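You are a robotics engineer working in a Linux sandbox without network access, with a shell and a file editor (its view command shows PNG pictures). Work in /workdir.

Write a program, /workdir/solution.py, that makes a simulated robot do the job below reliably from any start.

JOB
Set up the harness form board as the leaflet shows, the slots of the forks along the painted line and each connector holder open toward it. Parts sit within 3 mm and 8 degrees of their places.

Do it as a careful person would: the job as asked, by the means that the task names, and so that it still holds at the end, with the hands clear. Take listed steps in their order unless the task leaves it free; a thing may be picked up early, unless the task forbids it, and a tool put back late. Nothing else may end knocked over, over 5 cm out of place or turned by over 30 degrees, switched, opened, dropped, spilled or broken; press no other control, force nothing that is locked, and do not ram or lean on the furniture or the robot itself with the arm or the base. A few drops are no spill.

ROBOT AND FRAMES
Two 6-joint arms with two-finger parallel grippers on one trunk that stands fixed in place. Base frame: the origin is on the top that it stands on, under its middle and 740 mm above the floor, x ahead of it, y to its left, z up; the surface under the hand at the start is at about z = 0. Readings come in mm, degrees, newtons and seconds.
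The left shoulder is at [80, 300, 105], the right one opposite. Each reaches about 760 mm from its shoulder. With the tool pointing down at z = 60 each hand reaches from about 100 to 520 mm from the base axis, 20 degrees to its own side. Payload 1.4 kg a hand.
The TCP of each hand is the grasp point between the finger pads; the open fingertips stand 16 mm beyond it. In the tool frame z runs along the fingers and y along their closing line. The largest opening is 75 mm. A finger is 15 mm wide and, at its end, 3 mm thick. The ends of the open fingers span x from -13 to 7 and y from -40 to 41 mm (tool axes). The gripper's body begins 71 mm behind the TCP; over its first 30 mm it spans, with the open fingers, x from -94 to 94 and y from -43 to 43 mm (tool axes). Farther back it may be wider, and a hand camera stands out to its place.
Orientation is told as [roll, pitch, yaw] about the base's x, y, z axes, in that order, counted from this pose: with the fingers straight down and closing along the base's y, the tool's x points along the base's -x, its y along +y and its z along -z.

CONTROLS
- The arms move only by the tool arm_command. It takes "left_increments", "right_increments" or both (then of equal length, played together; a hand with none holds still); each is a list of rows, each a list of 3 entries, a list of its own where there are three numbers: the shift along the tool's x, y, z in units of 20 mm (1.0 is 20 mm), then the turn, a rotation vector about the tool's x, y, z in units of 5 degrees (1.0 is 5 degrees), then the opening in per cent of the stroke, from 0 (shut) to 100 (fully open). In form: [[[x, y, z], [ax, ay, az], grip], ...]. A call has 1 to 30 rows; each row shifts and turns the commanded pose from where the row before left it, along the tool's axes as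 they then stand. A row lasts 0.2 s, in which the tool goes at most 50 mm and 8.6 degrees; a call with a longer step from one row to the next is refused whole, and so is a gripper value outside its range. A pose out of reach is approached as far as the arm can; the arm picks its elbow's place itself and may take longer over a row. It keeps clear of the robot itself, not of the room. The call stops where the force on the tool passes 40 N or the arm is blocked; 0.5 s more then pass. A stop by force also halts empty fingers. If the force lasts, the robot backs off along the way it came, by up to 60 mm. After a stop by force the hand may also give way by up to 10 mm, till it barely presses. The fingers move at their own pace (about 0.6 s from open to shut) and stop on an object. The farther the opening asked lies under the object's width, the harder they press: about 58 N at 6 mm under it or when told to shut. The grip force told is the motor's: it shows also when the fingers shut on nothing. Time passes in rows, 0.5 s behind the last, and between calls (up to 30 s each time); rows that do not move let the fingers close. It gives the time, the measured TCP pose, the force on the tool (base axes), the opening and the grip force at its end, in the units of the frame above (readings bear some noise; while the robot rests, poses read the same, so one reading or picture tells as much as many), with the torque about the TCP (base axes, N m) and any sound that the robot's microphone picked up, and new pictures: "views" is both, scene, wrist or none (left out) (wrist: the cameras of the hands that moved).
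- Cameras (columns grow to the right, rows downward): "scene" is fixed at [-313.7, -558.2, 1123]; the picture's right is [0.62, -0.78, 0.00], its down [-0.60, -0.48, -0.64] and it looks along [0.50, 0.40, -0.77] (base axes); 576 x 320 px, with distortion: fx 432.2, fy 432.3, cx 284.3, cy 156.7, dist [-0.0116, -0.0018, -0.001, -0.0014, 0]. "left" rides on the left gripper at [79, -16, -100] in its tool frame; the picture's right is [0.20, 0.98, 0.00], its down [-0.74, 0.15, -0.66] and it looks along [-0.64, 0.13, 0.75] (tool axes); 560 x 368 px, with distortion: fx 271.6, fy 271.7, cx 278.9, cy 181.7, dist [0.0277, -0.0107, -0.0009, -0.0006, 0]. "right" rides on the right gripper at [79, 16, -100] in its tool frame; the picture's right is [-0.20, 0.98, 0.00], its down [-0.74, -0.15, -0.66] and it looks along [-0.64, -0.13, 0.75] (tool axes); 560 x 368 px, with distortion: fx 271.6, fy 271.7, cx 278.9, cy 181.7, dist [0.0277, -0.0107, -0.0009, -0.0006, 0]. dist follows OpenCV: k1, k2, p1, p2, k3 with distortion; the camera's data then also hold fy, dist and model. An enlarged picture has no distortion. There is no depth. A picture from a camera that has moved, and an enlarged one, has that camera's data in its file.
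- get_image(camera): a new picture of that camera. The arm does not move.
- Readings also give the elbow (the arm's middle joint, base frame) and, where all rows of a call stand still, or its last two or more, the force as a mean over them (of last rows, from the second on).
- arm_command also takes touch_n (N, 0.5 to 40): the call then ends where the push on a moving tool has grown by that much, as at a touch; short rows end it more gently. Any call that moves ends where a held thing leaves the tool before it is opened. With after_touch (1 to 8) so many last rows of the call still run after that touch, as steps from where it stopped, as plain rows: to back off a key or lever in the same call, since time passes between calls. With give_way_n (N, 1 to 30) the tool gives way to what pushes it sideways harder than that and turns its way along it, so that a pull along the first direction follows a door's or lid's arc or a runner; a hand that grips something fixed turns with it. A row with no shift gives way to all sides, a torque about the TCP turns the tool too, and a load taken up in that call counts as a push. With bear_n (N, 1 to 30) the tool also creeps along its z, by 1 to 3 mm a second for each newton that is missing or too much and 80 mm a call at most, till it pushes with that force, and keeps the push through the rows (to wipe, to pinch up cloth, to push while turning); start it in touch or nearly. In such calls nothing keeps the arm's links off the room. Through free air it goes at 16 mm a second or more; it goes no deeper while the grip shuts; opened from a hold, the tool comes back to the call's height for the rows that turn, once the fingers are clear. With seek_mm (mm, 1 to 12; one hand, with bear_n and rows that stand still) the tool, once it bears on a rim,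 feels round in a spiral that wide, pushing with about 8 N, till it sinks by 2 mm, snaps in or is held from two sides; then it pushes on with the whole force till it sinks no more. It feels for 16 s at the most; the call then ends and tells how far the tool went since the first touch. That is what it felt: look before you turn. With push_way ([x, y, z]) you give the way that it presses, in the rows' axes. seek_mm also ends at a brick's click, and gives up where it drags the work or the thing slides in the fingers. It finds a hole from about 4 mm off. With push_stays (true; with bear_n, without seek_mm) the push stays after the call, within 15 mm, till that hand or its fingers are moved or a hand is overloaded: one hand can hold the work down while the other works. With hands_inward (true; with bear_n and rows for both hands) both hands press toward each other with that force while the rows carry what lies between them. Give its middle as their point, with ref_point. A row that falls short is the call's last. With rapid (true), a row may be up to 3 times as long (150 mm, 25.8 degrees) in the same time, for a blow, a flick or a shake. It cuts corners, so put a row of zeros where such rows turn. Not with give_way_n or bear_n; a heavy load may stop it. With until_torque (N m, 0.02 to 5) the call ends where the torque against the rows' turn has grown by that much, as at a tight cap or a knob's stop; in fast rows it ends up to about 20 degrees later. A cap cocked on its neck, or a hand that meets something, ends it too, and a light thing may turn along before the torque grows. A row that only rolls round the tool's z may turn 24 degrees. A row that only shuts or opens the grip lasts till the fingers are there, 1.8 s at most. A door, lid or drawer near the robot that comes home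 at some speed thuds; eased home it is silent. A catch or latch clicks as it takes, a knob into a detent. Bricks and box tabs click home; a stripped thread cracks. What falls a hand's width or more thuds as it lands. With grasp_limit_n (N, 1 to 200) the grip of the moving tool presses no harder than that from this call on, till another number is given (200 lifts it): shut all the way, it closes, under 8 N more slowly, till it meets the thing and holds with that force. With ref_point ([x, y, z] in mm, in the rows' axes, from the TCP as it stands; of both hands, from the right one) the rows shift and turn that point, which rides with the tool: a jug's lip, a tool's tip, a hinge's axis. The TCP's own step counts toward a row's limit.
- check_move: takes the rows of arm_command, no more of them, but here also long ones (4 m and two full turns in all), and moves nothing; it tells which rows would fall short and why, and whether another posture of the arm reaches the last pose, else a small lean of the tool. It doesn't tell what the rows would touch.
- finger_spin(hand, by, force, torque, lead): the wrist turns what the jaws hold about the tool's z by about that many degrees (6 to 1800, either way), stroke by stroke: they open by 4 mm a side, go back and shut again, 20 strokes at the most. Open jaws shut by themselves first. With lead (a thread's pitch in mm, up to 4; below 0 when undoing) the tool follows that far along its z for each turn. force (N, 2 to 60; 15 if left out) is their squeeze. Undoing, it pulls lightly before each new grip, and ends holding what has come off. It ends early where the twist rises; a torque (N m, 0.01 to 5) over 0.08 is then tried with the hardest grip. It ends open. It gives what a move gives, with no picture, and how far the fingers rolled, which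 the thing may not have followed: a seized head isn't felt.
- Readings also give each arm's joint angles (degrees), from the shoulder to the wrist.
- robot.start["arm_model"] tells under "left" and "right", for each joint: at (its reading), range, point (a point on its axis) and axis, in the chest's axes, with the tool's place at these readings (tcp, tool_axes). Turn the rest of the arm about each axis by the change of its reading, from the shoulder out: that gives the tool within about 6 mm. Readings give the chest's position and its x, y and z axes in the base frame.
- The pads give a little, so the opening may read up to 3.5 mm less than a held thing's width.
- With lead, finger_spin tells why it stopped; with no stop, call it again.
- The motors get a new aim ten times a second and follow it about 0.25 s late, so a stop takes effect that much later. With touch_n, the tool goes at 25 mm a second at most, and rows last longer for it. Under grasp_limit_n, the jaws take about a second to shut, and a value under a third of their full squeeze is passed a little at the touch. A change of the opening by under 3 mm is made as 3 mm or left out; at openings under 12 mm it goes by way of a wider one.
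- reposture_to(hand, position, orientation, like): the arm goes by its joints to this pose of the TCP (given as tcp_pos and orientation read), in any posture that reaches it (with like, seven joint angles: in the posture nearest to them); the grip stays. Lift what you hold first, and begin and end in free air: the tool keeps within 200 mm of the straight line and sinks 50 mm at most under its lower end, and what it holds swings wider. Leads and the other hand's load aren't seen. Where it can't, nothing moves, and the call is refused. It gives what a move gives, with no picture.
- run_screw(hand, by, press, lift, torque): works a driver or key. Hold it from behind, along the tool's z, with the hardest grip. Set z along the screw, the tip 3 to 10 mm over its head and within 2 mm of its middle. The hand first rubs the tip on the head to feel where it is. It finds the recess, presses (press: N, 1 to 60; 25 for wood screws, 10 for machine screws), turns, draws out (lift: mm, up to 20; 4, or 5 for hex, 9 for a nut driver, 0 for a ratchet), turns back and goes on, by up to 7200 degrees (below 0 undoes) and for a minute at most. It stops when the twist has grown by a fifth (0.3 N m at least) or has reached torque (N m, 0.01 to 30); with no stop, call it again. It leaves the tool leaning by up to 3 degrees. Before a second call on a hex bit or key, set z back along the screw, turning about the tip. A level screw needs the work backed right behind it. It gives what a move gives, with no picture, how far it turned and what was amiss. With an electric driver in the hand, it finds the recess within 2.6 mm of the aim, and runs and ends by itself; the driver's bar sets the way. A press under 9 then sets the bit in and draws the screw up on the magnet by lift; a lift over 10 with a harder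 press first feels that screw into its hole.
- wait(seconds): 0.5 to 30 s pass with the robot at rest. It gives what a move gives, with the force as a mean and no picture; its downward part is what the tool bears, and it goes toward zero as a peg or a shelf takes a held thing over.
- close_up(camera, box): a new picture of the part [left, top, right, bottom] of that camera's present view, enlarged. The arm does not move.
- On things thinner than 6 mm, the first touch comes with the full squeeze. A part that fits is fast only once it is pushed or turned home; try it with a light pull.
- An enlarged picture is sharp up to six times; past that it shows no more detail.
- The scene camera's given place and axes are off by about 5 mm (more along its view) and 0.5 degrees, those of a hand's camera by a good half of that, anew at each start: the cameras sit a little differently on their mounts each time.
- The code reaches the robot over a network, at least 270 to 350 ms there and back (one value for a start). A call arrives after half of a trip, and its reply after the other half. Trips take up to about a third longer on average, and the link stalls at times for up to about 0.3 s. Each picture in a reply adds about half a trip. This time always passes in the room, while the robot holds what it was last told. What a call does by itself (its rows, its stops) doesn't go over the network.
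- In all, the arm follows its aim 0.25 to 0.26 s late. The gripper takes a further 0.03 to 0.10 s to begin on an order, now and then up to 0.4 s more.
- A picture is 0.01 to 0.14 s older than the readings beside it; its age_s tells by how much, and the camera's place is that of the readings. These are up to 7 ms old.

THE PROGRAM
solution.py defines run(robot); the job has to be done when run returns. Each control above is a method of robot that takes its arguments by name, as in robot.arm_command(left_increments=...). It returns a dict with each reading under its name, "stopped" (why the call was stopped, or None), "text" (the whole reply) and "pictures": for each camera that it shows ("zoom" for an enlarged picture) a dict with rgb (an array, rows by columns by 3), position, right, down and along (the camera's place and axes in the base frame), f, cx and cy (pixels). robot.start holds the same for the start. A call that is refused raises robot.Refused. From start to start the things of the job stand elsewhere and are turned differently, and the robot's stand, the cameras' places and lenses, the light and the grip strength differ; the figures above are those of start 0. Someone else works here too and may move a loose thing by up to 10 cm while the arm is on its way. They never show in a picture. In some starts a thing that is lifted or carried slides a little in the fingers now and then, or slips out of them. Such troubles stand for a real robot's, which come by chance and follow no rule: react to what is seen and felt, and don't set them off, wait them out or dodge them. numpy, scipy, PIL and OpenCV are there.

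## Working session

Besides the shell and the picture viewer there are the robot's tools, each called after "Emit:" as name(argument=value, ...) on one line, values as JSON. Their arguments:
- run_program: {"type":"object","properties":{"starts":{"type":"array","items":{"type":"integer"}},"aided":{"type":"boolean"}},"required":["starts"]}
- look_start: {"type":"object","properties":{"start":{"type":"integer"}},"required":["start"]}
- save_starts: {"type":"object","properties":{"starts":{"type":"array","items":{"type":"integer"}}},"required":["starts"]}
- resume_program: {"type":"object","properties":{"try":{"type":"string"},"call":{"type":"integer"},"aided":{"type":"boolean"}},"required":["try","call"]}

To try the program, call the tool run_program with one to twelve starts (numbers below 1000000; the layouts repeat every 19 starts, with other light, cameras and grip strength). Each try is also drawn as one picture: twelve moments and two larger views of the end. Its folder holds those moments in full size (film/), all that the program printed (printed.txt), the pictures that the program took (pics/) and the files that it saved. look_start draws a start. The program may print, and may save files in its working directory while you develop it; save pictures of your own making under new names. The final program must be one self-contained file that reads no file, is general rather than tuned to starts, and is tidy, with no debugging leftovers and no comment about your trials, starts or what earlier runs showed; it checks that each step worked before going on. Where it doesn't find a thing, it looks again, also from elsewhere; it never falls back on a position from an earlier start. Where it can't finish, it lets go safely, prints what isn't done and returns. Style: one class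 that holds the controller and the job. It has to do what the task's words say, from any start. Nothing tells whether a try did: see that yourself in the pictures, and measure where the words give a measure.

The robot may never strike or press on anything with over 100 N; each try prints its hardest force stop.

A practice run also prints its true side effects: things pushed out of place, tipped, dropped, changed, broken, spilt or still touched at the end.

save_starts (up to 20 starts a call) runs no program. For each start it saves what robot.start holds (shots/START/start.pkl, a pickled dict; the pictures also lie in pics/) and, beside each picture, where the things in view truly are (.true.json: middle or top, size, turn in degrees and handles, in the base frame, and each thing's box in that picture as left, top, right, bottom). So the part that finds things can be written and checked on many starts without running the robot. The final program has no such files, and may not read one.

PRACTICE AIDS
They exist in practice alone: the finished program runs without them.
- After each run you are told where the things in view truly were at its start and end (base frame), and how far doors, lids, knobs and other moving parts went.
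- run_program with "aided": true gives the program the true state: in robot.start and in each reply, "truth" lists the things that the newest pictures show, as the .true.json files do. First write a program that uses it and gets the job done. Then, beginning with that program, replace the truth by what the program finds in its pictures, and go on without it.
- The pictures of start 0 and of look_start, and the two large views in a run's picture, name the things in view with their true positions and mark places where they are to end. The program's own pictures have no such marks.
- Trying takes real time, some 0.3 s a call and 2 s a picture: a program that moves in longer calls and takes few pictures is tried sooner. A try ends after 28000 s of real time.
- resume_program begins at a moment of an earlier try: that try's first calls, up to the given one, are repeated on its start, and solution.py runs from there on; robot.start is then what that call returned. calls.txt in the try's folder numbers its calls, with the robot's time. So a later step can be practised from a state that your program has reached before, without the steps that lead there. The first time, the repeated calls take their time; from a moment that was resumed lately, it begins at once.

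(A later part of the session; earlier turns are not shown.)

View /workdir/tmp/m.png

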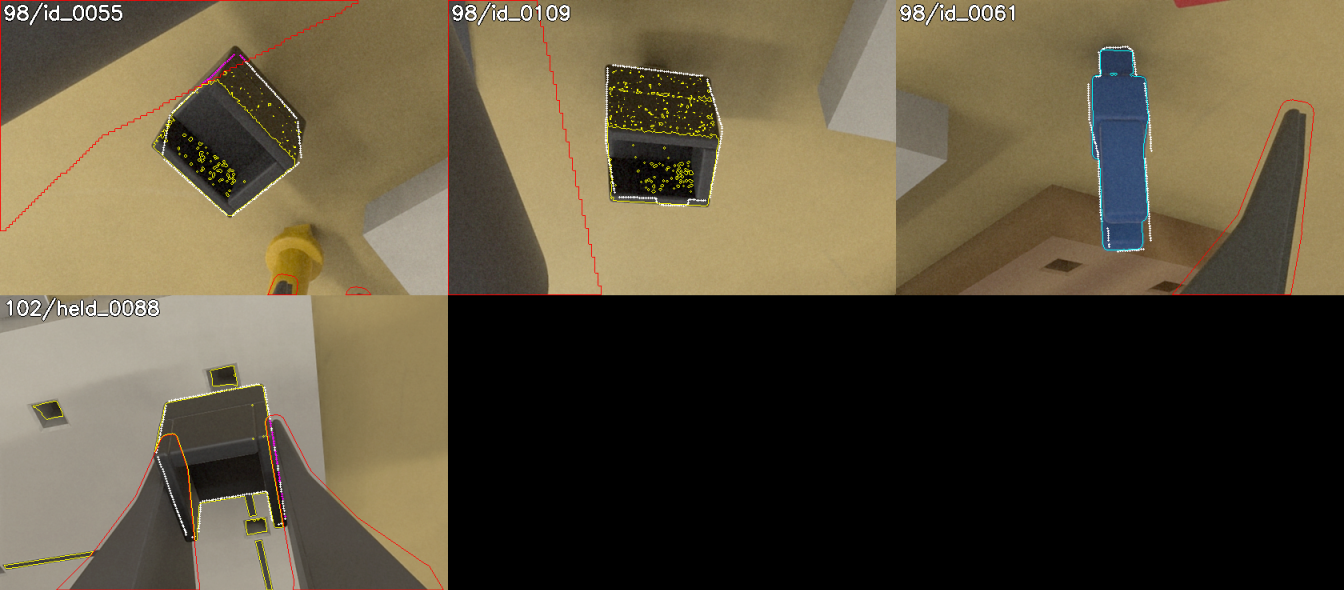

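```bash
cd /workdir && wc -l src/*.py && cat src/10_head.py src/20_geom.py src/30_vision.py
```

```text
   41 src/10_head.py
  223 src/20_geom.py
  273 src/30_vision.py
  188 src/40_parts.py
   44 src/45_grips.py
  598 src/50_job.py
  463 src/60_work.py
    2 src/80_run.py
 1832 total
"""Sets up the harness form board: three connector holders, three corner posts, four routing forks.

Lengths are in mm and angles in degrees. The world frame is the board's: its origin lies on the table under the
board's middle, x points away from the robot, y to the left and z up. A part's frame has its origin at the foot of
the peg and z along the peg; a fork's slot runs along x and a holder is open toward +x.
"""
import heapq
from itertools import product
from types import SimpleNamespace as Record

import cv2
import numpy as np
from numpy.linalg import inv, norm
from scipy.ndimage import gaussian_filter
from scipy.optimize import least_squares, linear_sum_assignment
from scipy.spatial import ConvexHull
from scipy.spatial.transform import Rotation

# The leaflet's steps in their order: the parts' colour, their turn on the board, and their holes as (row, column).
STEPS = {"black": (90, [(2, 4)]), "green": (90, [(0, 4)]), "red": (-90, [(1, 0)]),
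         "yellow": (0, [(0, 3), (1, 3), (2, 1)]),
         "blue": (90, [(1, 1), (1, 2), (2, 2), (2, 3)])}
HOLES = list(product(range(3), range(5)))
PAINTED_LINE = [((1, 0), (1, 1)), ((1, 1), (1, 2)), ((1, 2), (1, 3)), ((1, 3), (0, 3)), ((0, 3), (0, 4)),
                ((1, 1), (2, 1)), ((2, 1), (2, 2)), ((2, 2), (2, 3)), ((2, 3), (2, 4))]
KINDS = {"black": "holder", "green": "holder", "red": "holder", "yellow": "post", "blue": "fork"}

BOARD_HALF = (105, 190, 10)
BLOCK_HALF = (95, 48, 11)
BOARD_TOP = 20
TABLE_COLOUR = (1, 0.835, 0.475)
PEG_LENGTH = 15
FINGERTIP = 16
STROKE, NARROW = 75, 13
GAPS = (20, 14, 9)
LIFT, STAND_OFF = 20, 30
LEG_COST = 25
CLEAR_FIT, FAIR_FIT, CLEAR_LEAD = 0.45, 0.8, 0.25
JOINT_RANGE = np.array([[-148, 173], [-88, 118], [2, 175], [-88, 88], [2, 178], [-118, 118]])
PARKED = np.array([0, -30, 85, 80, 90, 0.0])
X, Y, Z = np.eye(3)
# ---------------------------------------------------------------------------------------------------- geometry

def pose(place=(0, 0, 0), turn=(0, 0, 0)):
    """Rigid transforms from places and rotation vectors."""
    place, turn = np.broadcast_arrays(np.asarray(place, float), np.asarray(turn, float))
    T = np.zeros(place.shape[:-1] + (4, 4))
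    T[..., :3, :3] = Rotation.from_rotvec(np.radians(turn).reshape(-1, 3)).as_matrix().reshape(place.shape + (3,))
    T[..., :3, 3] = place
    T[..., 3, 3] = 1
    return T


def spin(axis, angle):
    return pose(turn=np.multiply.outer(angle, axis))


def twist(T):
    """The shift and the rotation vector of transforms, as six numbers each."""
    turn = Rotation.from_matrix(T[..., :3, :3].reshape(-1, 3, 3)).as_rotvec(degrees=True)
    return np.concatenate([T[..., :3, 3], turn.reshape(T.shape[:-2] + (3,))], -1)


def untwist(x):
    return pose(x[..., :3], x[..., 3:])


def apply(T, points):
    """One point or a list of points, moved by each of the transforms."""
    points = np.asarray(points, float)
    if points.ndim == 1:
        return T[..., :3, :3] @ points + T[..., :3, 3]
    return points @ T[..., :3, :3].swapaxes(-1, -2) + T[..., None, :3, 3]


def turned_about(point, turn):
    return pose(point, turn) @ pose(-np.asarray(point))


def unit(v):
    return v / (norm(v, axis=-1, keepdims=True) + 1e-12)


def angle_between(a, b):
    return np.degrees(np.arccos(np.clip((a * b).sum(-1), -1, 1)))


def box(T, half):
    return Record(T=T, inverse=inv(T), half=np.array(half, float))


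def box_distance(points, b):
    """Signed distance of points from a box."""
    beyond = np.abs(apply(b.inverse, points)) - b.half
    return norm(np.maximum(beyond, 0), axis=-1) + np.minimum(beyond.max(-1), 0)


def ray_range(origin, rays, boxes, margin=0):
    """The multiple of each ray at which it enters the first of the boxes."""
    nearest = np.full(rays.shape[:-1], np.inf)
    for b in boxes:
        along = rays @ b.T[:3, :3] + 1e-9
        middle, width = -apply(b.inverse, origin) / along, (b.half + margin) / np.abs(along)
        enter, leave = (middle - width).max(-1), (middle + width).min(-1)
        nearest = np.where((enter < leave) & (leave > 0), np.minimum(nearest, enter), nearest)
    return nearest


def hole_place(hole):
    return np.array([70.0 * (1 - hole[0]), 78.0 * (2 - hole[1]), BOARD_TOP])


def seat(hole, turn):
    """The pose of a part that is home in a hole."""
    return pose(hole_place(hole) - PEG_LENGTH * Z, turn * Z)


SEATS = np.array([seat(hole, turn) for hole in HOLES for turn in (0, 90, 180, 270)])
SPARE_SEATS = np.array([seat(hole, 0) for hole in HOLES if not any(hole in holes for _, holes in STEPS.values())])
GOALS = {colour: [seat(hole, turn) for hole in holes] for colour, (turn, holes) in STEPS.items()}


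# ------------------------------------------------------------------------------------------------------ shapes

def piece(corners, rounding=0.0):
    """A convex solid: the hull of the corners, grown by the rounding."""
    corners = np.array(corners, float)
    planes = np.unique(ConvexHull(corners).equations.round(4), axis=0) - [0, 0, 0, rounding]
    return Record(corners=corners, rounding=rounding, planes=planes)


def cuboid(xs, ys, zs, rounding):
    return piece(list(product(*[(min(s) + rounding, max(s) - rounding) for s in (xs, ys, zs)])), rounding)


def cylinder(radius, zs):
    return piece(np.vstack([apply(spin(Z, np.arange(0, 360, 15)), (radius, 0, z)) for z in zs]))


def part_shape(pieces, half, turns, ups):
    """A part on its peg; turns map it onto itself, ups are the directions that point up when it is at rest."""
    pieces = [piece([*product((-3.5, 3.5), (-3.5, 3.5), [0]), *product((-5, 5), (-5, 5), (2.5, 16))])] + pieces
    pieces = [piece((p.corners - half[2] * Z) * 0.989 + half[2] * Z, p.rounding) for p in pieces]
    return Record(pieces=pieces, half=half, middle=half[2] * Z, turns=spin(Z, np.array(turns)), ups=np.array(ups),
                  corners=np.vstack([p.corners for p in pieces]),
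                  roundings=np.concatenate([[p.rounding] * len(p.corners) for p in pieces]))


SHAPES = {
    "holder": part_shape([cuboid((-16, 16), (-15, 15), (15, 27), 1.1), cuboid((-16, -11.7), (-14, 14), (25, 43), 1.1),
                          *[cuboid((-16, 16), (11.2 * s, 15 * s), (25, 43), 1.1) for s in (-1, 1)]],
                         (16, 15, 21.5), [0], [Z, X, -X, Y, -Y, -Z]),
    "post": part_shape([cylinder(11, (15, 18.3)), cylinder(7, (17, 57)), cylinder(10.4, (56.3, 61))],
                       (11, 11, 30.5), [0, 90, 180, 270], [Z, *apply(spin(Z, np.arange(0, 90, 18)), X), -Z]),
    "fork": part_shape([cuboid((-8, 8), (-13, 13), (15, 31), 2),
                        *[cuboid((-6, 6), (7 * s, 13 * s), (27, 61), 1.8) for s in (-1, 1)]],
                       (8, 13, 30.5), [0, 180], [Z, X, Y, -Z]),
}

# Sections of a finger in the tool frame: z, its span in x, and its span in y counted from the pad.
FINGER = np.array([(15.7, -6.9, 5.8, 0, 3), (-11.7, -30.1, 5.8, 0.8, 7.7), (-30.8, -48.2, 5.9, 2.3, 15.5),
                   (-47, -94, 7, 1, 25), (-71, -94, 7, 0, 28)])


def gripper_pieces(opening, sections=len(FINGER)):
    """The fingers in the tool frame, from their tips back over so many sections."""
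    pieces = []
    for side in (-1, 1):
        rings = [list(product((x0 + 0.5, x1 - 0.5), side * (opening / 2 + np.array([y0 + 0.5, y1 - 0.5])), [z]))
                 for z, x0, x1, y0, y1 in FINGER[:sections]]
        pieces += [piece(a + b, 0.5) for a, b in zip(rings, rings[1:])]
    return pieces


def gripper_balls(camera):
    """Balls that fill the shut gripper: x, y, z, radius, and the way along y in which each moves as it opens."""
    balls = []
    for side, z in product((-1, 1), (14.5, 8, 1, -7, -16, -27, -40, -57)):
        x0, x1, y0, y1 = [np.interp(-z, -FINGER[:, 0], column) for column in FINGER.T[1:]]
        radius = (y1 - y0) / 2
        balls += [(x, side * (y0 + radius), z, radius, side) for x in np.linspace(x0 + radius, x1 - radius, 3)]
    balls += [(x, y, -80, 12, 0) for x, y in product((-4, -44, -83), (-32, 32))]
    balls += [(-44, 0, z, 34, 0) for z in (-110, -150, -185)]
    balls += [(*camera + (8, 0, -9), 12, 0), (*camera + (0, 0, -18), 18, 0), (50, camera[1], -120, 18, 0), (15, 0, -115, 20, 0)]
    return np.array([(x, y, z, radius + np.clip(-z / 20 - 1, 0, 4), way) for x, y, z, radius, way in balls])


# -------------------------------------------------------------------------------------------------- kinematics

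UPPER_ARM, FOREARM, WRIST, ELBOW_BEND = 264.05, 252.24, 74, 13.76
SHOULDER = np.array([20, 0, 105])
TOOL = np.array([44, 0, 166.3])
# Balls that fill the links: number of the link, centre in its frame, radius.
LINK_BALLS = [(1, (0, 0, 200), 42), (2, (0, 0, 0), 60), (2, (-55, 0, 10), 60), (2, (-42, 0, 75), 50),
              (2, (-28, 0, 135), 48), (2, (-13, 0, 195), 45), (3, (0, 0, 0), 42), (3, (-55, 0, 25), 38),
              (3, (-78, 0, 74), 40)]
# Boxes around the mast and the feet of the arms: middle in the robot's base frame, half size.
TRUNK = [((0, 0, 42), (46, 46, 42)), ((-50, 0, 350), (80, 32, 270)), ((60, 300, 10), (38, 101, 10)),
         ((60, -300, 10), (38, 101, 10)), ((64, 300, 72), (50, 48, 72)), ((64, -300, 72), (50, 48, 72))]


def link_frames(side, q):
    """The frames of the six links and of the tool, seen from the foot of the arm."""
    q = np.moveaxis(np.asarray(q, float), -1, 0)
    frames = [spin(Z, -side * q[0])]
    for place, axis, angle in ((SHOULDER, Y, q[1]), (UPPER_ARM * Z, Y, q[2] - ELBOW_BEND),
                               (FOREARM * Z, Y, q[3] + ELBOW_BEND), (WRIST * Z, X, side * (90 - q[4])),
                               (0 * Z, Z, -side * q[5])):
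        frames.append(frames[-1] @ pose(place, np.multiply.outer(angle, axis)))
    return frames + [frames[-1] @ pose(TOOL)]


def joint_angles(side, T):
    """Joint angles for tool poses seen from the foot of the arm; out of reach the elbow comes out straight."""
    wrist = apply(T, -TOOL)
    heading = np.degrees(np.arctan2(wrist[..., 1], wrist[..., 0]))
    R = spin(Z, -heading) @ T
    pitch = (np.arctan2(R[..., 0, 2], R[..., 2, 2]) + np.pi / 4) % (2 * np.pi) - np.pi / 4
    lean = np.arcsin(np.clip(R[..., 1, 2], -1, 1))
    x, y = [R[..., 0, i] * np.cos(pitch) - R[..., 2, i] * np.sin(pitch) for i in (0, 1)]
    out = norm(wrist[..., :2], axis=-1) - SHOULDER[0] - WRIST * np.sin(pitch)
    up = wrist[..., 2] - SHOULDER[2] - WRIST * np.cos(pitch)
    bend = np.arccos(np.clip((out ** 2 + up ** 2 - UPPER_ARM ** 2 - FOREARM ** 2) / (2 * UPPER_ARM * FOREARM), -1, 1))
    shoulder = np.degrees(np.arctan2(out, up) - np.arctan2(FOREARM * np.sin(bend), UPPER_ARM + FOREARM * np.cos(bend)))
    elbow = np.degrees(bend) + ELBOW_BEND
    return np.stack([-side * heading, shoulder, elbow, np.degrees(pitch) - shoulder - elbow,
                     90 + side * np.degrees(lean), side * np.degrees(np.arctan2(y, x))], -1)


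def joint_margin(q):
    return np.minimum(q - JOINT_RANGE[:, 0], JOINT_RANGE[:, 1] - q).min(-1)


def joint_errors(side, q, errors):
    """How far the joints truly are from their readings: an offset, a change with the angle, and sag."""
    frames = link_frames(side, q)
    weight = apply(frames[6], (-40, 0, -130))
    load = np.zeros(np.shape(q))
    for joint, axis, lever in ((1, 1, 300), (2, 1, 300), (3, 1, 100), (4, 0, 100)):
        moment = np.cross(weight - frames[joint][..., :3, 3], -Z)
        load[..., joint] = (moment * frames[joint][..., :3, axis]).sum(-1) / lever
    return errors[0] + errors[1] * np.sin(np.radians(q - np.array([0, 10, 90, 70, 90, 0]))) + errors[2] * load


# What to expect of an arm's errors, by rows: joint offsets, their change, sag, the foot's pose, the camera's pose.
ERROR_SPREAD = np.array([[3, 3, 3, 4, 3, 3], [0.4] * 6, [0.01, 1, 1, 1, 1, 0.01], [1.5, 1.5, 5, 1, 1.5, 0.01],
                         [0.3, 0.3, 0.3, 0.3, 0.3, 0.3]])


def foot_pose(side, base, errors):
    """The world pose of an arm's foot; base is the robot's x, y and heading."""
    return pose((*base[:2], 0), base[2] * Z) @ pose((60, 300 * side, 0)) @ untwist(errors[3])


def true_frames(side, q, base, errors):
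    """World frames of the links and the tool for joint readings q."""
    foot = foot_pose(side, base, errors)
    return [foot @ frame for frame in link_frames(side, q + joint_errors(side, q, errors))]


def read_tool(reply, hand):
    """The tool's pose in the robot's base frame, as the motors read it."""
    turn = Rotation.from_euler("xyz", reply[hand + "_orientation"], degrees=True).as_rotvec(degrees=True)
    return pose(reply[hand + "_tcp_pos"], turn) @ spin(Y, 180)
# ------------------------------------------------------------------------------------------------------ vision

def make_view(picture, T):
    """A picture freed of distortion, with its camera's pose."""
    rgb, f = picture["rgb"], picture["f"]
    size = np.array(rgb.shape[1::-1])
    centre = np.array([picture["cx"], picture["cy"]]) - 0.5
    if "dist" in picture:
        K = np.array([[f, 0, centre[0]], [0, f, centre[1]], [0, 0, 1]])
        maps = cv2.initUndistortRectifyMap(K, np.array(picture["dist"], float), None, K, size, cv2.CV_32FC1)
        rgb = cv2.remap(rgb, *maps, cv2.INTER_CUBIC, borderMode=cv2.BORDER_REPLICATE)
    return Record(rgb=rgb.astype(np.float32), T=T, f=f, centre=centre, size=size)


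def pixels(view, points):
    """Pixels of points given in the camera's frame."""
    return view.f * points[..., :2] / np.maximum(points[..., 2:], 1) + view.centre


def rays(view, uv):
    """World directions through pixels, scaled to a depth of one."""
    return np.concatenate([(uv - view.centre) / view.f, np.ones_like(uv[..., :1])], -1) @ view.T[:3, :3].T


def coarse_grid(view):
    return np.stack(np.meshgrid(*[np.arange(1.5, n, 4) for n in view.size]), -1)


def full_size(view, coarse):
    return cv2.resize(coarse.astype(np.float32), view.size, interpolation=cv2.INTER_NEAREST)


def in_picture(view, uv, border=3):
    return ((uv > border) & (uv < view.size - 1 - border)).all(-1)


def sample(image, uv, mode=cv2.INTER_LINEAR):
    if not uv.size:
        return np.zeros(uv.shape[:-1] + image.shape[2:])
    grid = uv.astype(np.float32).reshape(-1, uv.shape[-2], 2)
    return cv2.remap(image, grid, None, mode, borderMode=cv2.BORDER_REPLICATE).reshape(uv.shape[:-1] + image.shape[2:])


def log_channels(rgb):
    return np.moveaxis(np.log(cv2.GaussianBlur(rgb, (0, 0), 0.7) + 8), -1, 0)


def tints(rgb):
    """For each colour of interest, how surely each pixel has it, from -1 to 1."""
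    r, g, b = log_channels(rgb)
    scores = {"blue": np.minimum(b - r - 0.3, 2 * (b - g)) / 0.3,
              "red": (r - g - 0.68) / 0.25,
              "green": np.minimum(g - r - 0.22, g - b) / 0.22,
              "yellow": np.minimum((g - b - 0.84) / 0.2, (0.7 - r + g) / 0.15),
              "black": np.minimum((4.2 - r) / 0.3, (0.35 - abs(r - b - 0.15) - 2 * np.maximum(g - r, 0)) / 0.15),
              "white": np.minimum((b - 4.4) / 0.2, (0.3 - abs(r - b)) / 0.1),
              "wood": np.minimum.reduce([r - g - 0.52 * (g - b) - 0.03, r - g - 0.2, 0.62 - r + g]) / 0.05,
              "table": np.minimum.reduce([0.52 * (g - b) + 0.03 - r + g, g - b - 0.3, 0.85 - g + b, r - g]) / 0.05}
    return {name: np.clip(score, -1, 1).astype(np.float32) for name, score in scores.items()}


def silhouette(view, pieces, C, margin=0.0):
    """The pixels that pieces cover when they stand at C in the camera's frame."""
    mask = np.zeros(view.size[::-1], np.uint8)
    for p in pieces:
        points = apply(C, p.corners)
        hull = cv2.convexHull((16 * pixels(view, points)).astype(np.int32))
        cv2.fillConvexPoly(mask, hull, 1, shift=4)
        width = int(2 * (p.rounding + margin) * view.f / max(points[:, 2].mean(), 20))
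        if width > 1:
            cv2.polylines(mask, [hull], True, 1, width, shift=4)
    return mask


def with_faded_shades(view, colour, T, dark=False):
    """The view, with those shades counted to a colour that show inside a part at T but not around it.

    Glare and shadow take the colour out of a face. With dark, all that is dark close to the part counts as well.
    """
    shape, C = SHAPES[KINDS[colour]], inv(view.T) @ T
    inside, near, around = [silhouette(view, shape.pieces, C, margin) > 0 for margin in (0, 3, 10)]
    r, g, b = log_channels(view.rgb)
    shades = np.ravel_multi_index(np.int32([(g - 2) / 0.15, (r - g + 1) / 0.07, (g - b + 1) / 0.09]), (32,) * 3, "clip")
    own, other = [gaussian_filter(np.bincount(shades[mask], minlength=32 ** 3).reshape((32,) * 3) / (mask.sum() + 1), 0.6)
                  for mask in (inside & (view.depth > apply(C, shape.middle)[2]), around & ~near)]
    faded = np.clip(np.log((own + 1e-9) / (other + 1e-4)) - 1, -1, 1).astype(np.float32).ravel()[shades]
    if dark and (around > view.gripper).any():
        darkness = np.clip((np.percentile(g[around > view.gripper], 70) - g - 0.4) / 0.1, -1, 1).astype(np.float32)
        faded = np.where(view.gripper, faded, np.maximum(faded, darkness))
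    return Record(**{**vars(view), "tints": {colour: np.maximum(view.tints[colour], np.where(near, faded, -1))}})


def outline(view, pieces, C, step=1.5):
    """Points along the outline of pieces that stand at C in the camera's frame, and the outward picture normals."""
    points, normals, owners, hulls = [], [], [], []
    for number, p in enumerate(pieces):
        corners = apply(C, p.corners)
        corners = corners[cv2.convexHull(pixels(view, corners).astype(np.float32), returnPoints=False)[:, 0]]
        corners = np.vstack([corners, corners[:1]])
        uv, scale = pixels(view, corners), view.f / max(corners[:, 2].mean(), 20)
        sides = np.diff(uv, axis=0)
        lengths, outward = norm(sides, axis=1) + 1e-9, unit(sides[:, ::-1] * (1, -1))
        hulls.append((outward, (outward * uv[:-1]).sum(1) + p.rounding * scale))
        ends = np.cumsum(lengths)
        along = np.arange(step * scale / 2, ends[-1], step * scale)[:400]
        i = np.searchsorted(ends, along)
        found = corners[i + 1] + (corners[i] - corners[i + 1]) * ((ends[i] - along) / lengths[i])[:, None]
        points.append(found + p.rounding * unit(edge_planes(found, outward[i])))
        normals.append(outward[i])
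        owners.append(np.full(len(i), number))
    points, normals, owners = np.vstack(points), np.vstack(normals), np.concatenate(owners)
    uv = pixels(view, points)
    outer = np.ones(len(uv), bool)
    for number, (outward, offsets) in enumerate(hulls):
        outer &= (owners == number) | ((uv @ outward.T - offsets).max(1) > -0.3)
    return points[outer], normals[outer]


def edge_planes(points, normals):
    """Normals of the planes that pass through the camera and through edges in its picture."""
    return np.c_[normals, -(normals * points[:, :2]).sum(1) / np.maximum(points[:, 2], 1)]


def board_edges():
    """Points on the board's rim and on the painted line, each with the direction from dark to light."""
    rectangles = [(BOARD_TOP * Z, BOARD_HALF, -1)]
    for a, b in PAINTED_LINE:
        a, b = hole_place(a), hole_place(b)
        rectangles.append(((a + b) / 2, np.maximum(abs(a - b) / 2 - 8.2, 2), 1))
    points, ways = [], []
    for (middle, half, sense), axis, side in product(rectangles, (0, 1), (-1, 1)):
        across, along = side * np.eye(3)[axis], np.eye(3)[1 - axis]
        span = half[1 - axis] - 1
        for t in np.linspace(-span, span, max(2, int(span / 3))):
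            points.append(middle + half[axis] * across + t * along)
            ways.append(sense * across)
    return np.array(points), np.array(ways)


BOARD_EDGES = board_edges()


def find_edges(image, uv, normals, reach):
    """The shift along each normal to the clearest rise of a grey image or change of a colour one, and its size."""
    shifts = np.arange(-reach - 2.0, reach + 3)
    line = uv[:, None] + shifts[:, None] * normals[:, None]
    profile = sum(sample(image, line + s * normals[:, None, ::-1] * (1, -1)) for s in (-1, 0, 1)) / 3
    rise = profile[:, 2:] - profile[:, :-2]
    if rise.ndim == 3:
        rise = norm(rise, axis=2)
    before, at, after = rise[:, :-2], rise[:, 1:-1], rise[:, 2:]
    best = np.argmax(at * (at >= before) * (at >= after) * np.exp(-0.5 * (shifts[2:-2] / reach) ** 2), 1)
    before, at, after = [a[np.arange(len(uv)), best] for a in (before, at, after)]
    return shifts[2:-2][best] + np.clip((after - before) / np.maximum(4 * at - 2 * (before + after), 1e-6), -1, 1), at


def align(view, T, match, reaches, frame, spread):
    """Moves a model from T until its edges lie on the picture's.

    match(C, reach) gives edge points in the camera's frame, their picture normals, the shift to the edge found and
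    whether one was found. The move is held back by spread, its expected size along and about the axes of frame.
    """
    F = inv(view.T) @ frame
    in_frame = inv(frame) @ T
    prior = np.diag(1 / np.square(spread, dtype=float))
    move = np.eye(4)
    for reach in reaches:
        points, normals, shifts, found = match(F @ move @ in_frame, reach)
        goals = (pixels(view, points) * normals).sum(1) + shifts
        model = apply(inv(F @ move), points)
        for scale in np.maximum(reach * np.array([0.5, 0.3, 0.2, 0.15]), 0.6):
            moved = apply(move, model)
            points = apply(F, moved)
            misses = goals - (pixels(view, points) * normals).sum(1)
            pull = edge_planes(points, normals) * view.f / np.maximum(points[:, 2:], 1) @ F[:3, :3]
            J = np.c_[pull, np.radians(np.cross(moved, pull))]
            weights = found / (1 + (misses / scale) ** 2) ** 2 / (2 * scale) ** 2
            information = J.T @ (J * weights[:, None])
            move = untwist(np.linalg.solve(information + prior, J.T @ (weights * misses) - prior @ twist(move))) @ move
    hits = found & (abs(misses) < 0.3 * reaches[-1])
    return Record(T=frame @ move @ in_frame, hits=hits.sum(), share=hits.sum() / max(len(hits), 1),
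                  information=information)


def outline_matcher(view, pieces, colour):
    """A matcher for align: the outline of pieces against the border of a colour."""
    paling = -view.tints[colour]

    def match(C, reach):
        points, normals = outline(view, pieces, C)
        shown = visible(view, points)
        if colour == "black":
            shown &= sample(view.gripper, pixels(view, points)) == 0
        points, normals = points[shown], normals[shown]
        uv = pixels(view, points)
        shifts, rise = find_edges(paling, uv, normals, reach)
        if reach <= 5:
            shifts += find_edges(view.rgb, uv + shifts[:, None] * normals, normals, 3)[0]
        return points, normals, shifts, rise > 0.25
    return match


def board_matcher(view):
    """A matcher for align: the board's rim and painted line."""
    blue = np.ascontiguousarray(view.rgb[..., 2])

    def match(C, reach):
        points, ways = apply(C, BOARD_EDGES[0]), BOARD_EDGES[1] @ C[:3, :3].T
        uv = pixels(view, points)
        shown = (points[:, 2] > 20) & in_picture(view, uv) & (sample(view.gripper, uv) == 0)
        points, ways, uv = points[shown], ways[shown], uv[shown]
        planes = np.cross(points, np.cross(C[:3, 2], ways))
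        normals = unit(planes[:, :2]) * np.sign((planes * ways).sum(1))[:, None]
        shifts, rise = find_edges(blue, uv, normals, reach)
        return points, normals, shifts, rise > 10
    return match


def visible(view, points):
    """Whether points in the camera's frame are in the picture and in front of everything known."""
    uv = pixels(view, points)
    return (points[..., 2] > 20) & in_picture(view, uv) & (sample(view.depth, uv, cv2.INTER_NEAREST) > points[..., 2] - 4)


def faces_hit(pieces, origin, directions):
    """For rays in the pieces' frame, a number for the face that each one hits (0 for none), and its range."""
    nearest, faces = np.full(len(directions), np.inf), np.zeros(len(directions), int)
    for p in pieces:
        facing = directions @ p.planes[:, :3].T + 1e-12
        reach = -(p.planes[:, :3] @ origin + p.planes[:, 3]) / facing
        entries = np.where(facing < 0, reach, -np.inf)
        enter = entries.max(1)
        hit = (enter < np.where(facing > 0, reach, np.inf).min(1)) & (enter < nearest)
        nearest[hit] = enter[hit]
        names = (np.round(p.planes * (2, 2, 2, 0.5)) @ (1, 5, 25, 125)).astype(int)
        faces[hit] = names[entries[hit].argmax(1)]
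    return faces, nearest


def gripper_depth(view, mount, opening):
    """The pixels that the gripper covers in a view of its camera, and its depth there."""
    pieces = gripper_pieces(opening) + [cuboid((-94, 7), (-43, 43), (-88, -65), 0)]
    ways = rays(view, coarse_grid(view)) @ (view.T @ inv(mount))[:3, :3]
    depth = faces_hit(pieces, mount[:3, 3], ways.reshape(-1, 3))[1].reshape(ways.shape[:2])
    return silhouette(view, pieces, inv(mount), 1), full_size(view, np.minimum(depth, 2000))


def misfit(view, colour, T):
    """How badly a part at T explains the picture: by the area of its colour, and by the shading of its faces."""
    shape = SHAPES[KINDS[colour]]
    corners = apply(inv(view.T) @ T, shape.corners)
    scale = view.f / max(corners[:, 2].min(), 20)
    low, high = pixels(view, corners).min(0) - 8 * scale, pixels(view, corners).max(0) + 8 * scale
    uv = np.stack(np.meshgrid(*np.linspace(low, high, 64).T), -1).reshape(-1, 2)
    faces, depth = faces_hit(shape.pieces, apply(inv(T), view.T[:3, 3]), rays(view, uv) @ T[:3, :3])
    depth = np.where(faces != 0, depth, corners[:, 2].mean())
    tint = sample(view.tints[colour], uv) * in_picture(view, uv)
    shown = in_picture(view, uv) & (sample(view.depth, uv, cv2.INTER_NEAREST) > depth)
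    cover = cv2.blur((faces != 0).reshape(64, 64).astype(float), (3, 3)).ravel()
    inside, outside = (cover > 0.99) & shown, (cover < 0.01) & (sample(view.clutter, uv) == 0)
    lit = inside & (tint > 0.3)
    if lit.sum() < max(0.15 * (cover > 0.99).sum(), 20):
        return 1.0, 1.0
    wrong = np.maximum(-tint, 0)[inside].sum() + np.maximum(tint, 0)[outside].sum()
    shade = np.log(sample(view.rgb, uv[lit]).max(1) + 8)
    return min(wrong / inside.sum(), 1.0), unevenness(faces[lit], shade)


def unevenness(faces, shade):
    """The share of the pixels' differences in shade that is left within the faces."""
    face = np.unique(faces, return_inverse=True)[1]
    even = (np.bincount(face, shade) / np.bincount(face))[face]
    return (np.mean((shade - even) ** 2) + 1e-3) / (shade.var() + 1e-3)
```

```bash
cd /workdir && cat src/40_parts.py
```

```text
# ------------------------------------------------------------------------------------------- the pose of a part

def shortest_turn(a, b):
    """Rotation vectors that take the directions a to b."""
    return unit(np.cross(a, b) + 1e-9 * X) * angle_between(a, b)[..., None]


def attitudes(shape, leaning):
    """Turns that a part may have: at rest on a level top, or leaning in any way."""
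    ups = shape.ups
    if leaning:
        rolls = np.arange(0, 360 / len(shape.turns), 22.5)
        ups = np.array([(spin(Z, roll) @ spin(Y, tilt))[:3, 2] for roll in rolls for tilt in range(22, 160, 22)])
    return (spin(Z, np.arange(0, 360, 20 if leaning else 12))[:, None] @ pose(turn=shortest_turn(ups, Z))).reshape(-1, 4, 4)


def gap_under(shape, T, supports):
    """How far parts at T are from touching the nearest of the supports."""
    corners = apply(T, shape.corners)
    return np.min([(box_distance(corners, b) - shape.roundings).min(-1) for b in supports], 0)


def levelled(shape, T):
    """The nearest pose in which the part is at rest on a level top, and the angle to it."""
    ups = shape.ups @ T[:3, :3].T
    if len(shape.turns) == 4:
        ups = np.array([T[:3, 2], -T[:3, 2], unit(Z - T[2, 2] * T[:3, 2])])
    elif len(shape.turns) == 2:
        ups = np.vstack([ups, -ups])
    turn = shortest_turn(ups[np.argmax(ups[:, 2])], Z)
    return turned_about(apply(T, shape.middle), turn) @ T, norm(turn)


def rough_poses(view, colour, place, supports, leaning):
    """The poses near a place whose silhouettes cover the colour best."""
    shape, eye = SHAPES[KINDS[colour]], view.T[:3, 3]
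    turns = attitudes(shape, leaning) @ pose(-shape.middle)
    heights = -(apply(turns, shape.corners)[..., 2] - shape.roundings).min(1)

    def resting(ways):
        low, high = [pose(eye + ways * ((heights + top - eye[2]) / ways[..., 2])[:, None]) @ turns for top in (0, BOARD_TOP)]
        return np.where((gap_under(shape, low, supports) < -9)[:, None, None], high, low)

    seen = apply(inv(view.T), place)
    shrink = 0.75 * seen[2] / view.f
    middle = pixels(view, seen)
    small = Record(f=view.f * shrink, centre=(view.centre - middle) * shrink + 30, size=np.array([61, 61]))
    uv = middle + np.stack(np.meshgrid(*[np.arange(-48, 49)] * 2), -1) / shrink
    tint = sample(cv2.blur(view.tints[colour], (3, 3)), uv) * in_picture(view, uv)
    tint *= (sample(view.depth, uv, cv2.INTER_NEAREST) > seen[2]) * np.where((sample(view.clutter, uv) > 0) & (tint > 0), 0.3, 1)
    scores, shifts = [], []
    for C in inv(view.T) @ resting(place - eye):
        template = silhouette(small, shape.pieces, C).astype(np.float32)
        _, score, _, shift = cv2.minMaxLoc(cv2.matchTemplate(tint, template, cv2.TM_CCORR))
        scores.append(score)
        shifts.append(shift)
    return resting(rays(view, middle + (np.array(shifts) - 18) / shrink))[np.argsort(scores)[::-1]]


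def pose_difference(shape, A, B):
    """The shift and the least turn between poses of a part."""
    shift = norm(apply(A, shape.middle) - apply(B, shape.middle), axis=-1)
    return shift, np.min([norm(twist(inv(A) @ B @ turn)[..., 3:], axis=-1) for turn in shape.turns], 0)


def refined(view, colour, T, spread, frame=None, reaches=(16, 11, 8, 5, 4, 4)):
    """A part's pose fitted to a picture, with the doubt that is left."""
    shape = SHAPES[KINDS[colour]]
    frame = pose(apply(T, shape.middle)) if frame is None else frame
    fit = align(view, T, outline_matcher(view, shape.pieces, colour), reaches, frame, spread)
    area, shading = misfit(view, colour, fit.T)
    return Record(T=fit.T, view=view, doubt=4 * area + (1 - fit.share) + 0.4 * shading, terms=(area, fit.share, shading))


def alike(shape, A, B):
    shift, turn = pose_difference(shape, A, B)
    return (shift < 12) & (turn < 15)


def peg_turned(view, T, earlier):
    """A post's pose, turned about its axis till its square peg fits the picture; if that is hidden, as earlier."""
    shape, step = SHAPES["post"], 0.3
    grid = np.array(list(product(*[np.arange(-11, 11, step)] * 2, [0])))
    uv = pixels(view, apply(inv(view.T) @ T, 7 * Z) + grid)
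    eye, ways = apply(inv(T), view.T[:3, 3]), rays(view, uv) @ T[:3, :3]
    front = np.minimum(faces_hit([cylinder(11.2, (15, 19))] + shape.pieces[2:], eye, ways)[1], sample(view.depth, uv))
    shown = in_picture(view, uv) & (faces_hit([cylinder(7.3, (0, 16))], eye, ways)[1] < front)
    tint, shade = sample(view.tints["yellow"], uv[shown]), np.log(sample(view.rgb, uv[shown])[:, 0] + 8)
    turns = spin(Z, np.arange(-44, 46, 2))
    costs = 0.02 * pose_difference(shape, T @ turns, earlier)[1]
    for i, R in enumerate(turns[:, :3, :3] if (tint > 0).sum() > 10 else ()):
        faces = faces_hit(shape.pieces[:1], eye @ R, ways[shown] @ R)[0]
        costs[i] += step ** 2 * (0.3 * (tint > 0).sum() * unevenness(faces[tint > 0], shade[tint > 0]) - tint[faces != 0].sum())
    return T @ turns[np.argmin(costs)]


def likeliest(part, fits):
    """The best of the fits, with its lead over all unlike ones; the lead that the part's last pose had counts on."""
    poses = np.array([fit.T for fit in fits])
    doubts = np.array([fit.doubt for fit in fits]) - part.lead * alike(part.shape, poses, part.T)
    best = fits[np.argmin(doubts)]
    best.lead = np.min(doubts[~alike(part.shape, poses, best.T)] - doubts.min(), initial=CLEAR_LEAD)
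    if KINDS[part.colour] == "post":
        best.T = peg_turned(best.view, best.T, part.T)
    return best


def identify(view, part, place, supports):
    """The likeliest pose of a part that shows near a place."""
    shape, fits = part.shape, []

    def consider(T, picture=view):
        fit = refined(picture, part.colour, T, [4, 4, 4, 6, 6, 8])
        gap = gap_under(shape, fit.T, supports) / (1.5 + 0.01 * norm(place - view.T[:3, 3]))
        fit.doubt += min(0.1 * gap ** 2, 1) * (not in_hole(fit.T)) + 0.1 * min(levelled(shape, fit.T)[1] / 10, 1) ** 2
        fits.append(fit)
        fits.sort(key=lambda f: f.doubt)

    def quarter_turns(T):
        return T @ spin(Z, np.arange(4) * 90 / len(shape.turns))

    seats = SEATS[norm(apply(SEATS, shape.middle) - place, axis=1) < 25]
    for T in [part.T, *seats[:4 // len(shape.turns)]]:
        consider(T)
    for leaning, count in ((False, 10), (True, 30)):
        tried = []
        for T in rough_poses(view, part.colour, place, supports, leaning):
            if not tried or pose_difference(shape, np.array(tried), T)[1].min() > 15:
                tried.append(T)
                consider(T)
            if len(tried) == count:
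                break
        for T in quarter_turns(fits[0].T):
            consider(T)
        for guess in (fits[0].T, part.T) if fits[0].doubt > CLEAR_FIT else ():
            faded = with_faded_shades(view, part.colour, guess)
            for T in quarter_turns(guess):
                consider(T, faded)
        if fits[0].doubt < CLEAR_FIT:
            break
    return likeliest(part, fits)


def in_hole(T):
    """Whether the peg of a part at T is well inside one of the board's holes."""
    return T[2, 2] > 0.98 and norm((SEATS[:, :3, 3] + 2 * Z - T[:3, 3]) / (5, 5, 8), axis=1).min() < 1


def seat_near(shape, T):
    """The seat in which a part seen at T is home, or None."""
    shift, turn = pose_difference(shape, SEATS, T)
    best = np.argmin(shift + turn / 10)
    return SEATS[best] if shift[best] < 4.5 and T[2, 2] > 0.99 else None


def at_rest(shape, T, eye, supports):
    """A pose seen from eye, put right by what bears the part: a hole or a level top."""
    level, angle = levelled(shape, T)
    if seat_near(shape, T) is not None:
        return seat_near(shape, T)
    T = level if angle < 4 else T
    way = unit(apply(T, shape.middle) - eye)
    return pose(way * np.clip(gap_under(shape, T, supports) / abs(way[2]), -4, 4)) @ T


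def held_pose(view, part, tool):
    """The likeliest pose of a part in the fingers, between which it may have slid or turned."""
    kind, expected = KINDS[part.colour], tool @ part.in_hand
    frame = tool @ spin(Y, np.degrees(np.arctan2(part.in_hand[0, 2], part.in_hand[2, 2])))
    spread = [1, 0.4, 1, 1.2, 2, 8] if kind == "post" else [1, 0.3, 1, 0.3, 1.2, 0.3]
    fits = []

    def consider(guess, picture=view):
        for T in guess @ spin(Z, np.arange(0, 360, 90 if kind == "holder" else 360)):
            fit = refined(picture, part.colour, T, spread, frame)
            fit.doubt += 0.01 * (angle_between(fit.T[:3, 2], expected[:3, 2]) + pose_difference(part.shape, fit.T, expected)[0])
            fits.append(fit)
        fits.sort(key=lambda f: f.doubt)

    consider(expected, with_faded_shades(view, part.colour, expected, dark=True))
    consider(expected, with_faded_shades(view, part.colour, expected))
    for slips in ([], product((-6, 0, 6), (0, 7), (-18, 0, 18))):
        for x, z, lean in slips:
            consider(tool @ pose((x, 0, z), lean * Y) @ part.in_hand)
        consider(fits[0].T, with_faded_shades(view, part.colour, fits[0].T))
        if fits[0].doubt < CLEAR_FIT:
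            break
    return likeliest(part, fits)
```

```bash
cd /workdir && cat src/45_grips.py
```

```text
# ------------------------------------------------------------------------------------------------------- grips

# For each kind of part: turns of the closing line about the part's axis, heights on that axis at which the pads
# may pinch, the range of the tool's lean from that axis, the width between the pads, and a cost for a poorer hold.
GRIPS = {
    "holder": [((0, 180), (33,), (-180, 170), 30, 0), ((90, 270), (23, 27), (-180, 170), 32, 12)],
    "fork": [((0, 180), (28, 42), (-180, 170), 26, 0), ((90, 270), (26,), (-180, 170), 16, 4)],
    "post": [(range(0, 360, 30), (58,), (-50, 50), 20.8, 0), (range(0, 360, 30), (33,), (40, 50), 14, 0),
             ((0, 180), (39,), (60, 70), 14, 0), ((0, 180), (45,), (80, 110), 14, 0),
             ((0, 180), (29,), (-110, -90), 14, 0), (range(0, 360, 30), (41,), (-140, -130), 14, 0)],
}
# Leans at which the camera sees a held part from its end or cannot see a post's peg, and costs for them.
BLIND_LEANS = {"holder": ((10, 25, 50, 65), (0, 8, 8, 0)), "fork": ((5, 25, 50, 65), (0, 15, 15, 0)),
               "post": ((-20, -10, 0, 10, 100, 120), (0, 4, 25, 60, 60, 0))}


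def grips(part):
    """The ways to hold a part: the tool's poses in the part's frame, the widths between the pads, and costs."""
    up = part.T[2, :3]
    level = np.degrees(np.arctan2(up[1], up[0])) if KINDS[part.colour] == "post" and abs(up[2]) < 0.95 else 0
    turn, height, lean, depth, width, cost = np.transpose([
        (turn + level, height, lean, depth, width, cost)
        for turns, heights, leans, width, cost in GRIPS[KINDS[part.colour]]
        for turn, height, lean, depth in product(turns, heights, range(leans[0], leans[1] + 1, 5), (1.5, 5, 11))])
    tools = (pose(np.outer(height, Z), np.outer(turn, Z)) @ spin(Y, lean + 180) @ pose(np.outer(depth - FINGERTIP, Z)))
    return tools, width, cost + 0.8 * (11 - depth) + np.interp(lean, *BLIND_LEANS[KINDS[part.colour]])


def cheapest_legs(costs, finals):
    """The cheapest chain of up to four legs from spot 0 to one of the spots 1 to finals.

    costs[spot, arm, grip] is the price of taking or leaving the part there. Gives the sum and (arm, grip, spot) legs.
    """
    flat = costs.reshape(len(costs), -1)
    left = np.full(len(flat), np.inf)
    left[1:finals + 1] = 0
    for _ in range(4):
        left = np.minimum(left, (flat + (flat + left[:, None]).min(0)).min(1))
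    legs, spot = [], 0
    while 0 < left[spot] < np.inf:
        way = np.argmin(flat[spot] + (flat + left[:, None]).min(0))
        spot = np.argmin(flat[:, way] + left)
        legs.append((*np.unravel_index(way, costs.shape[1:]), spot))
    return left[0], legs
```

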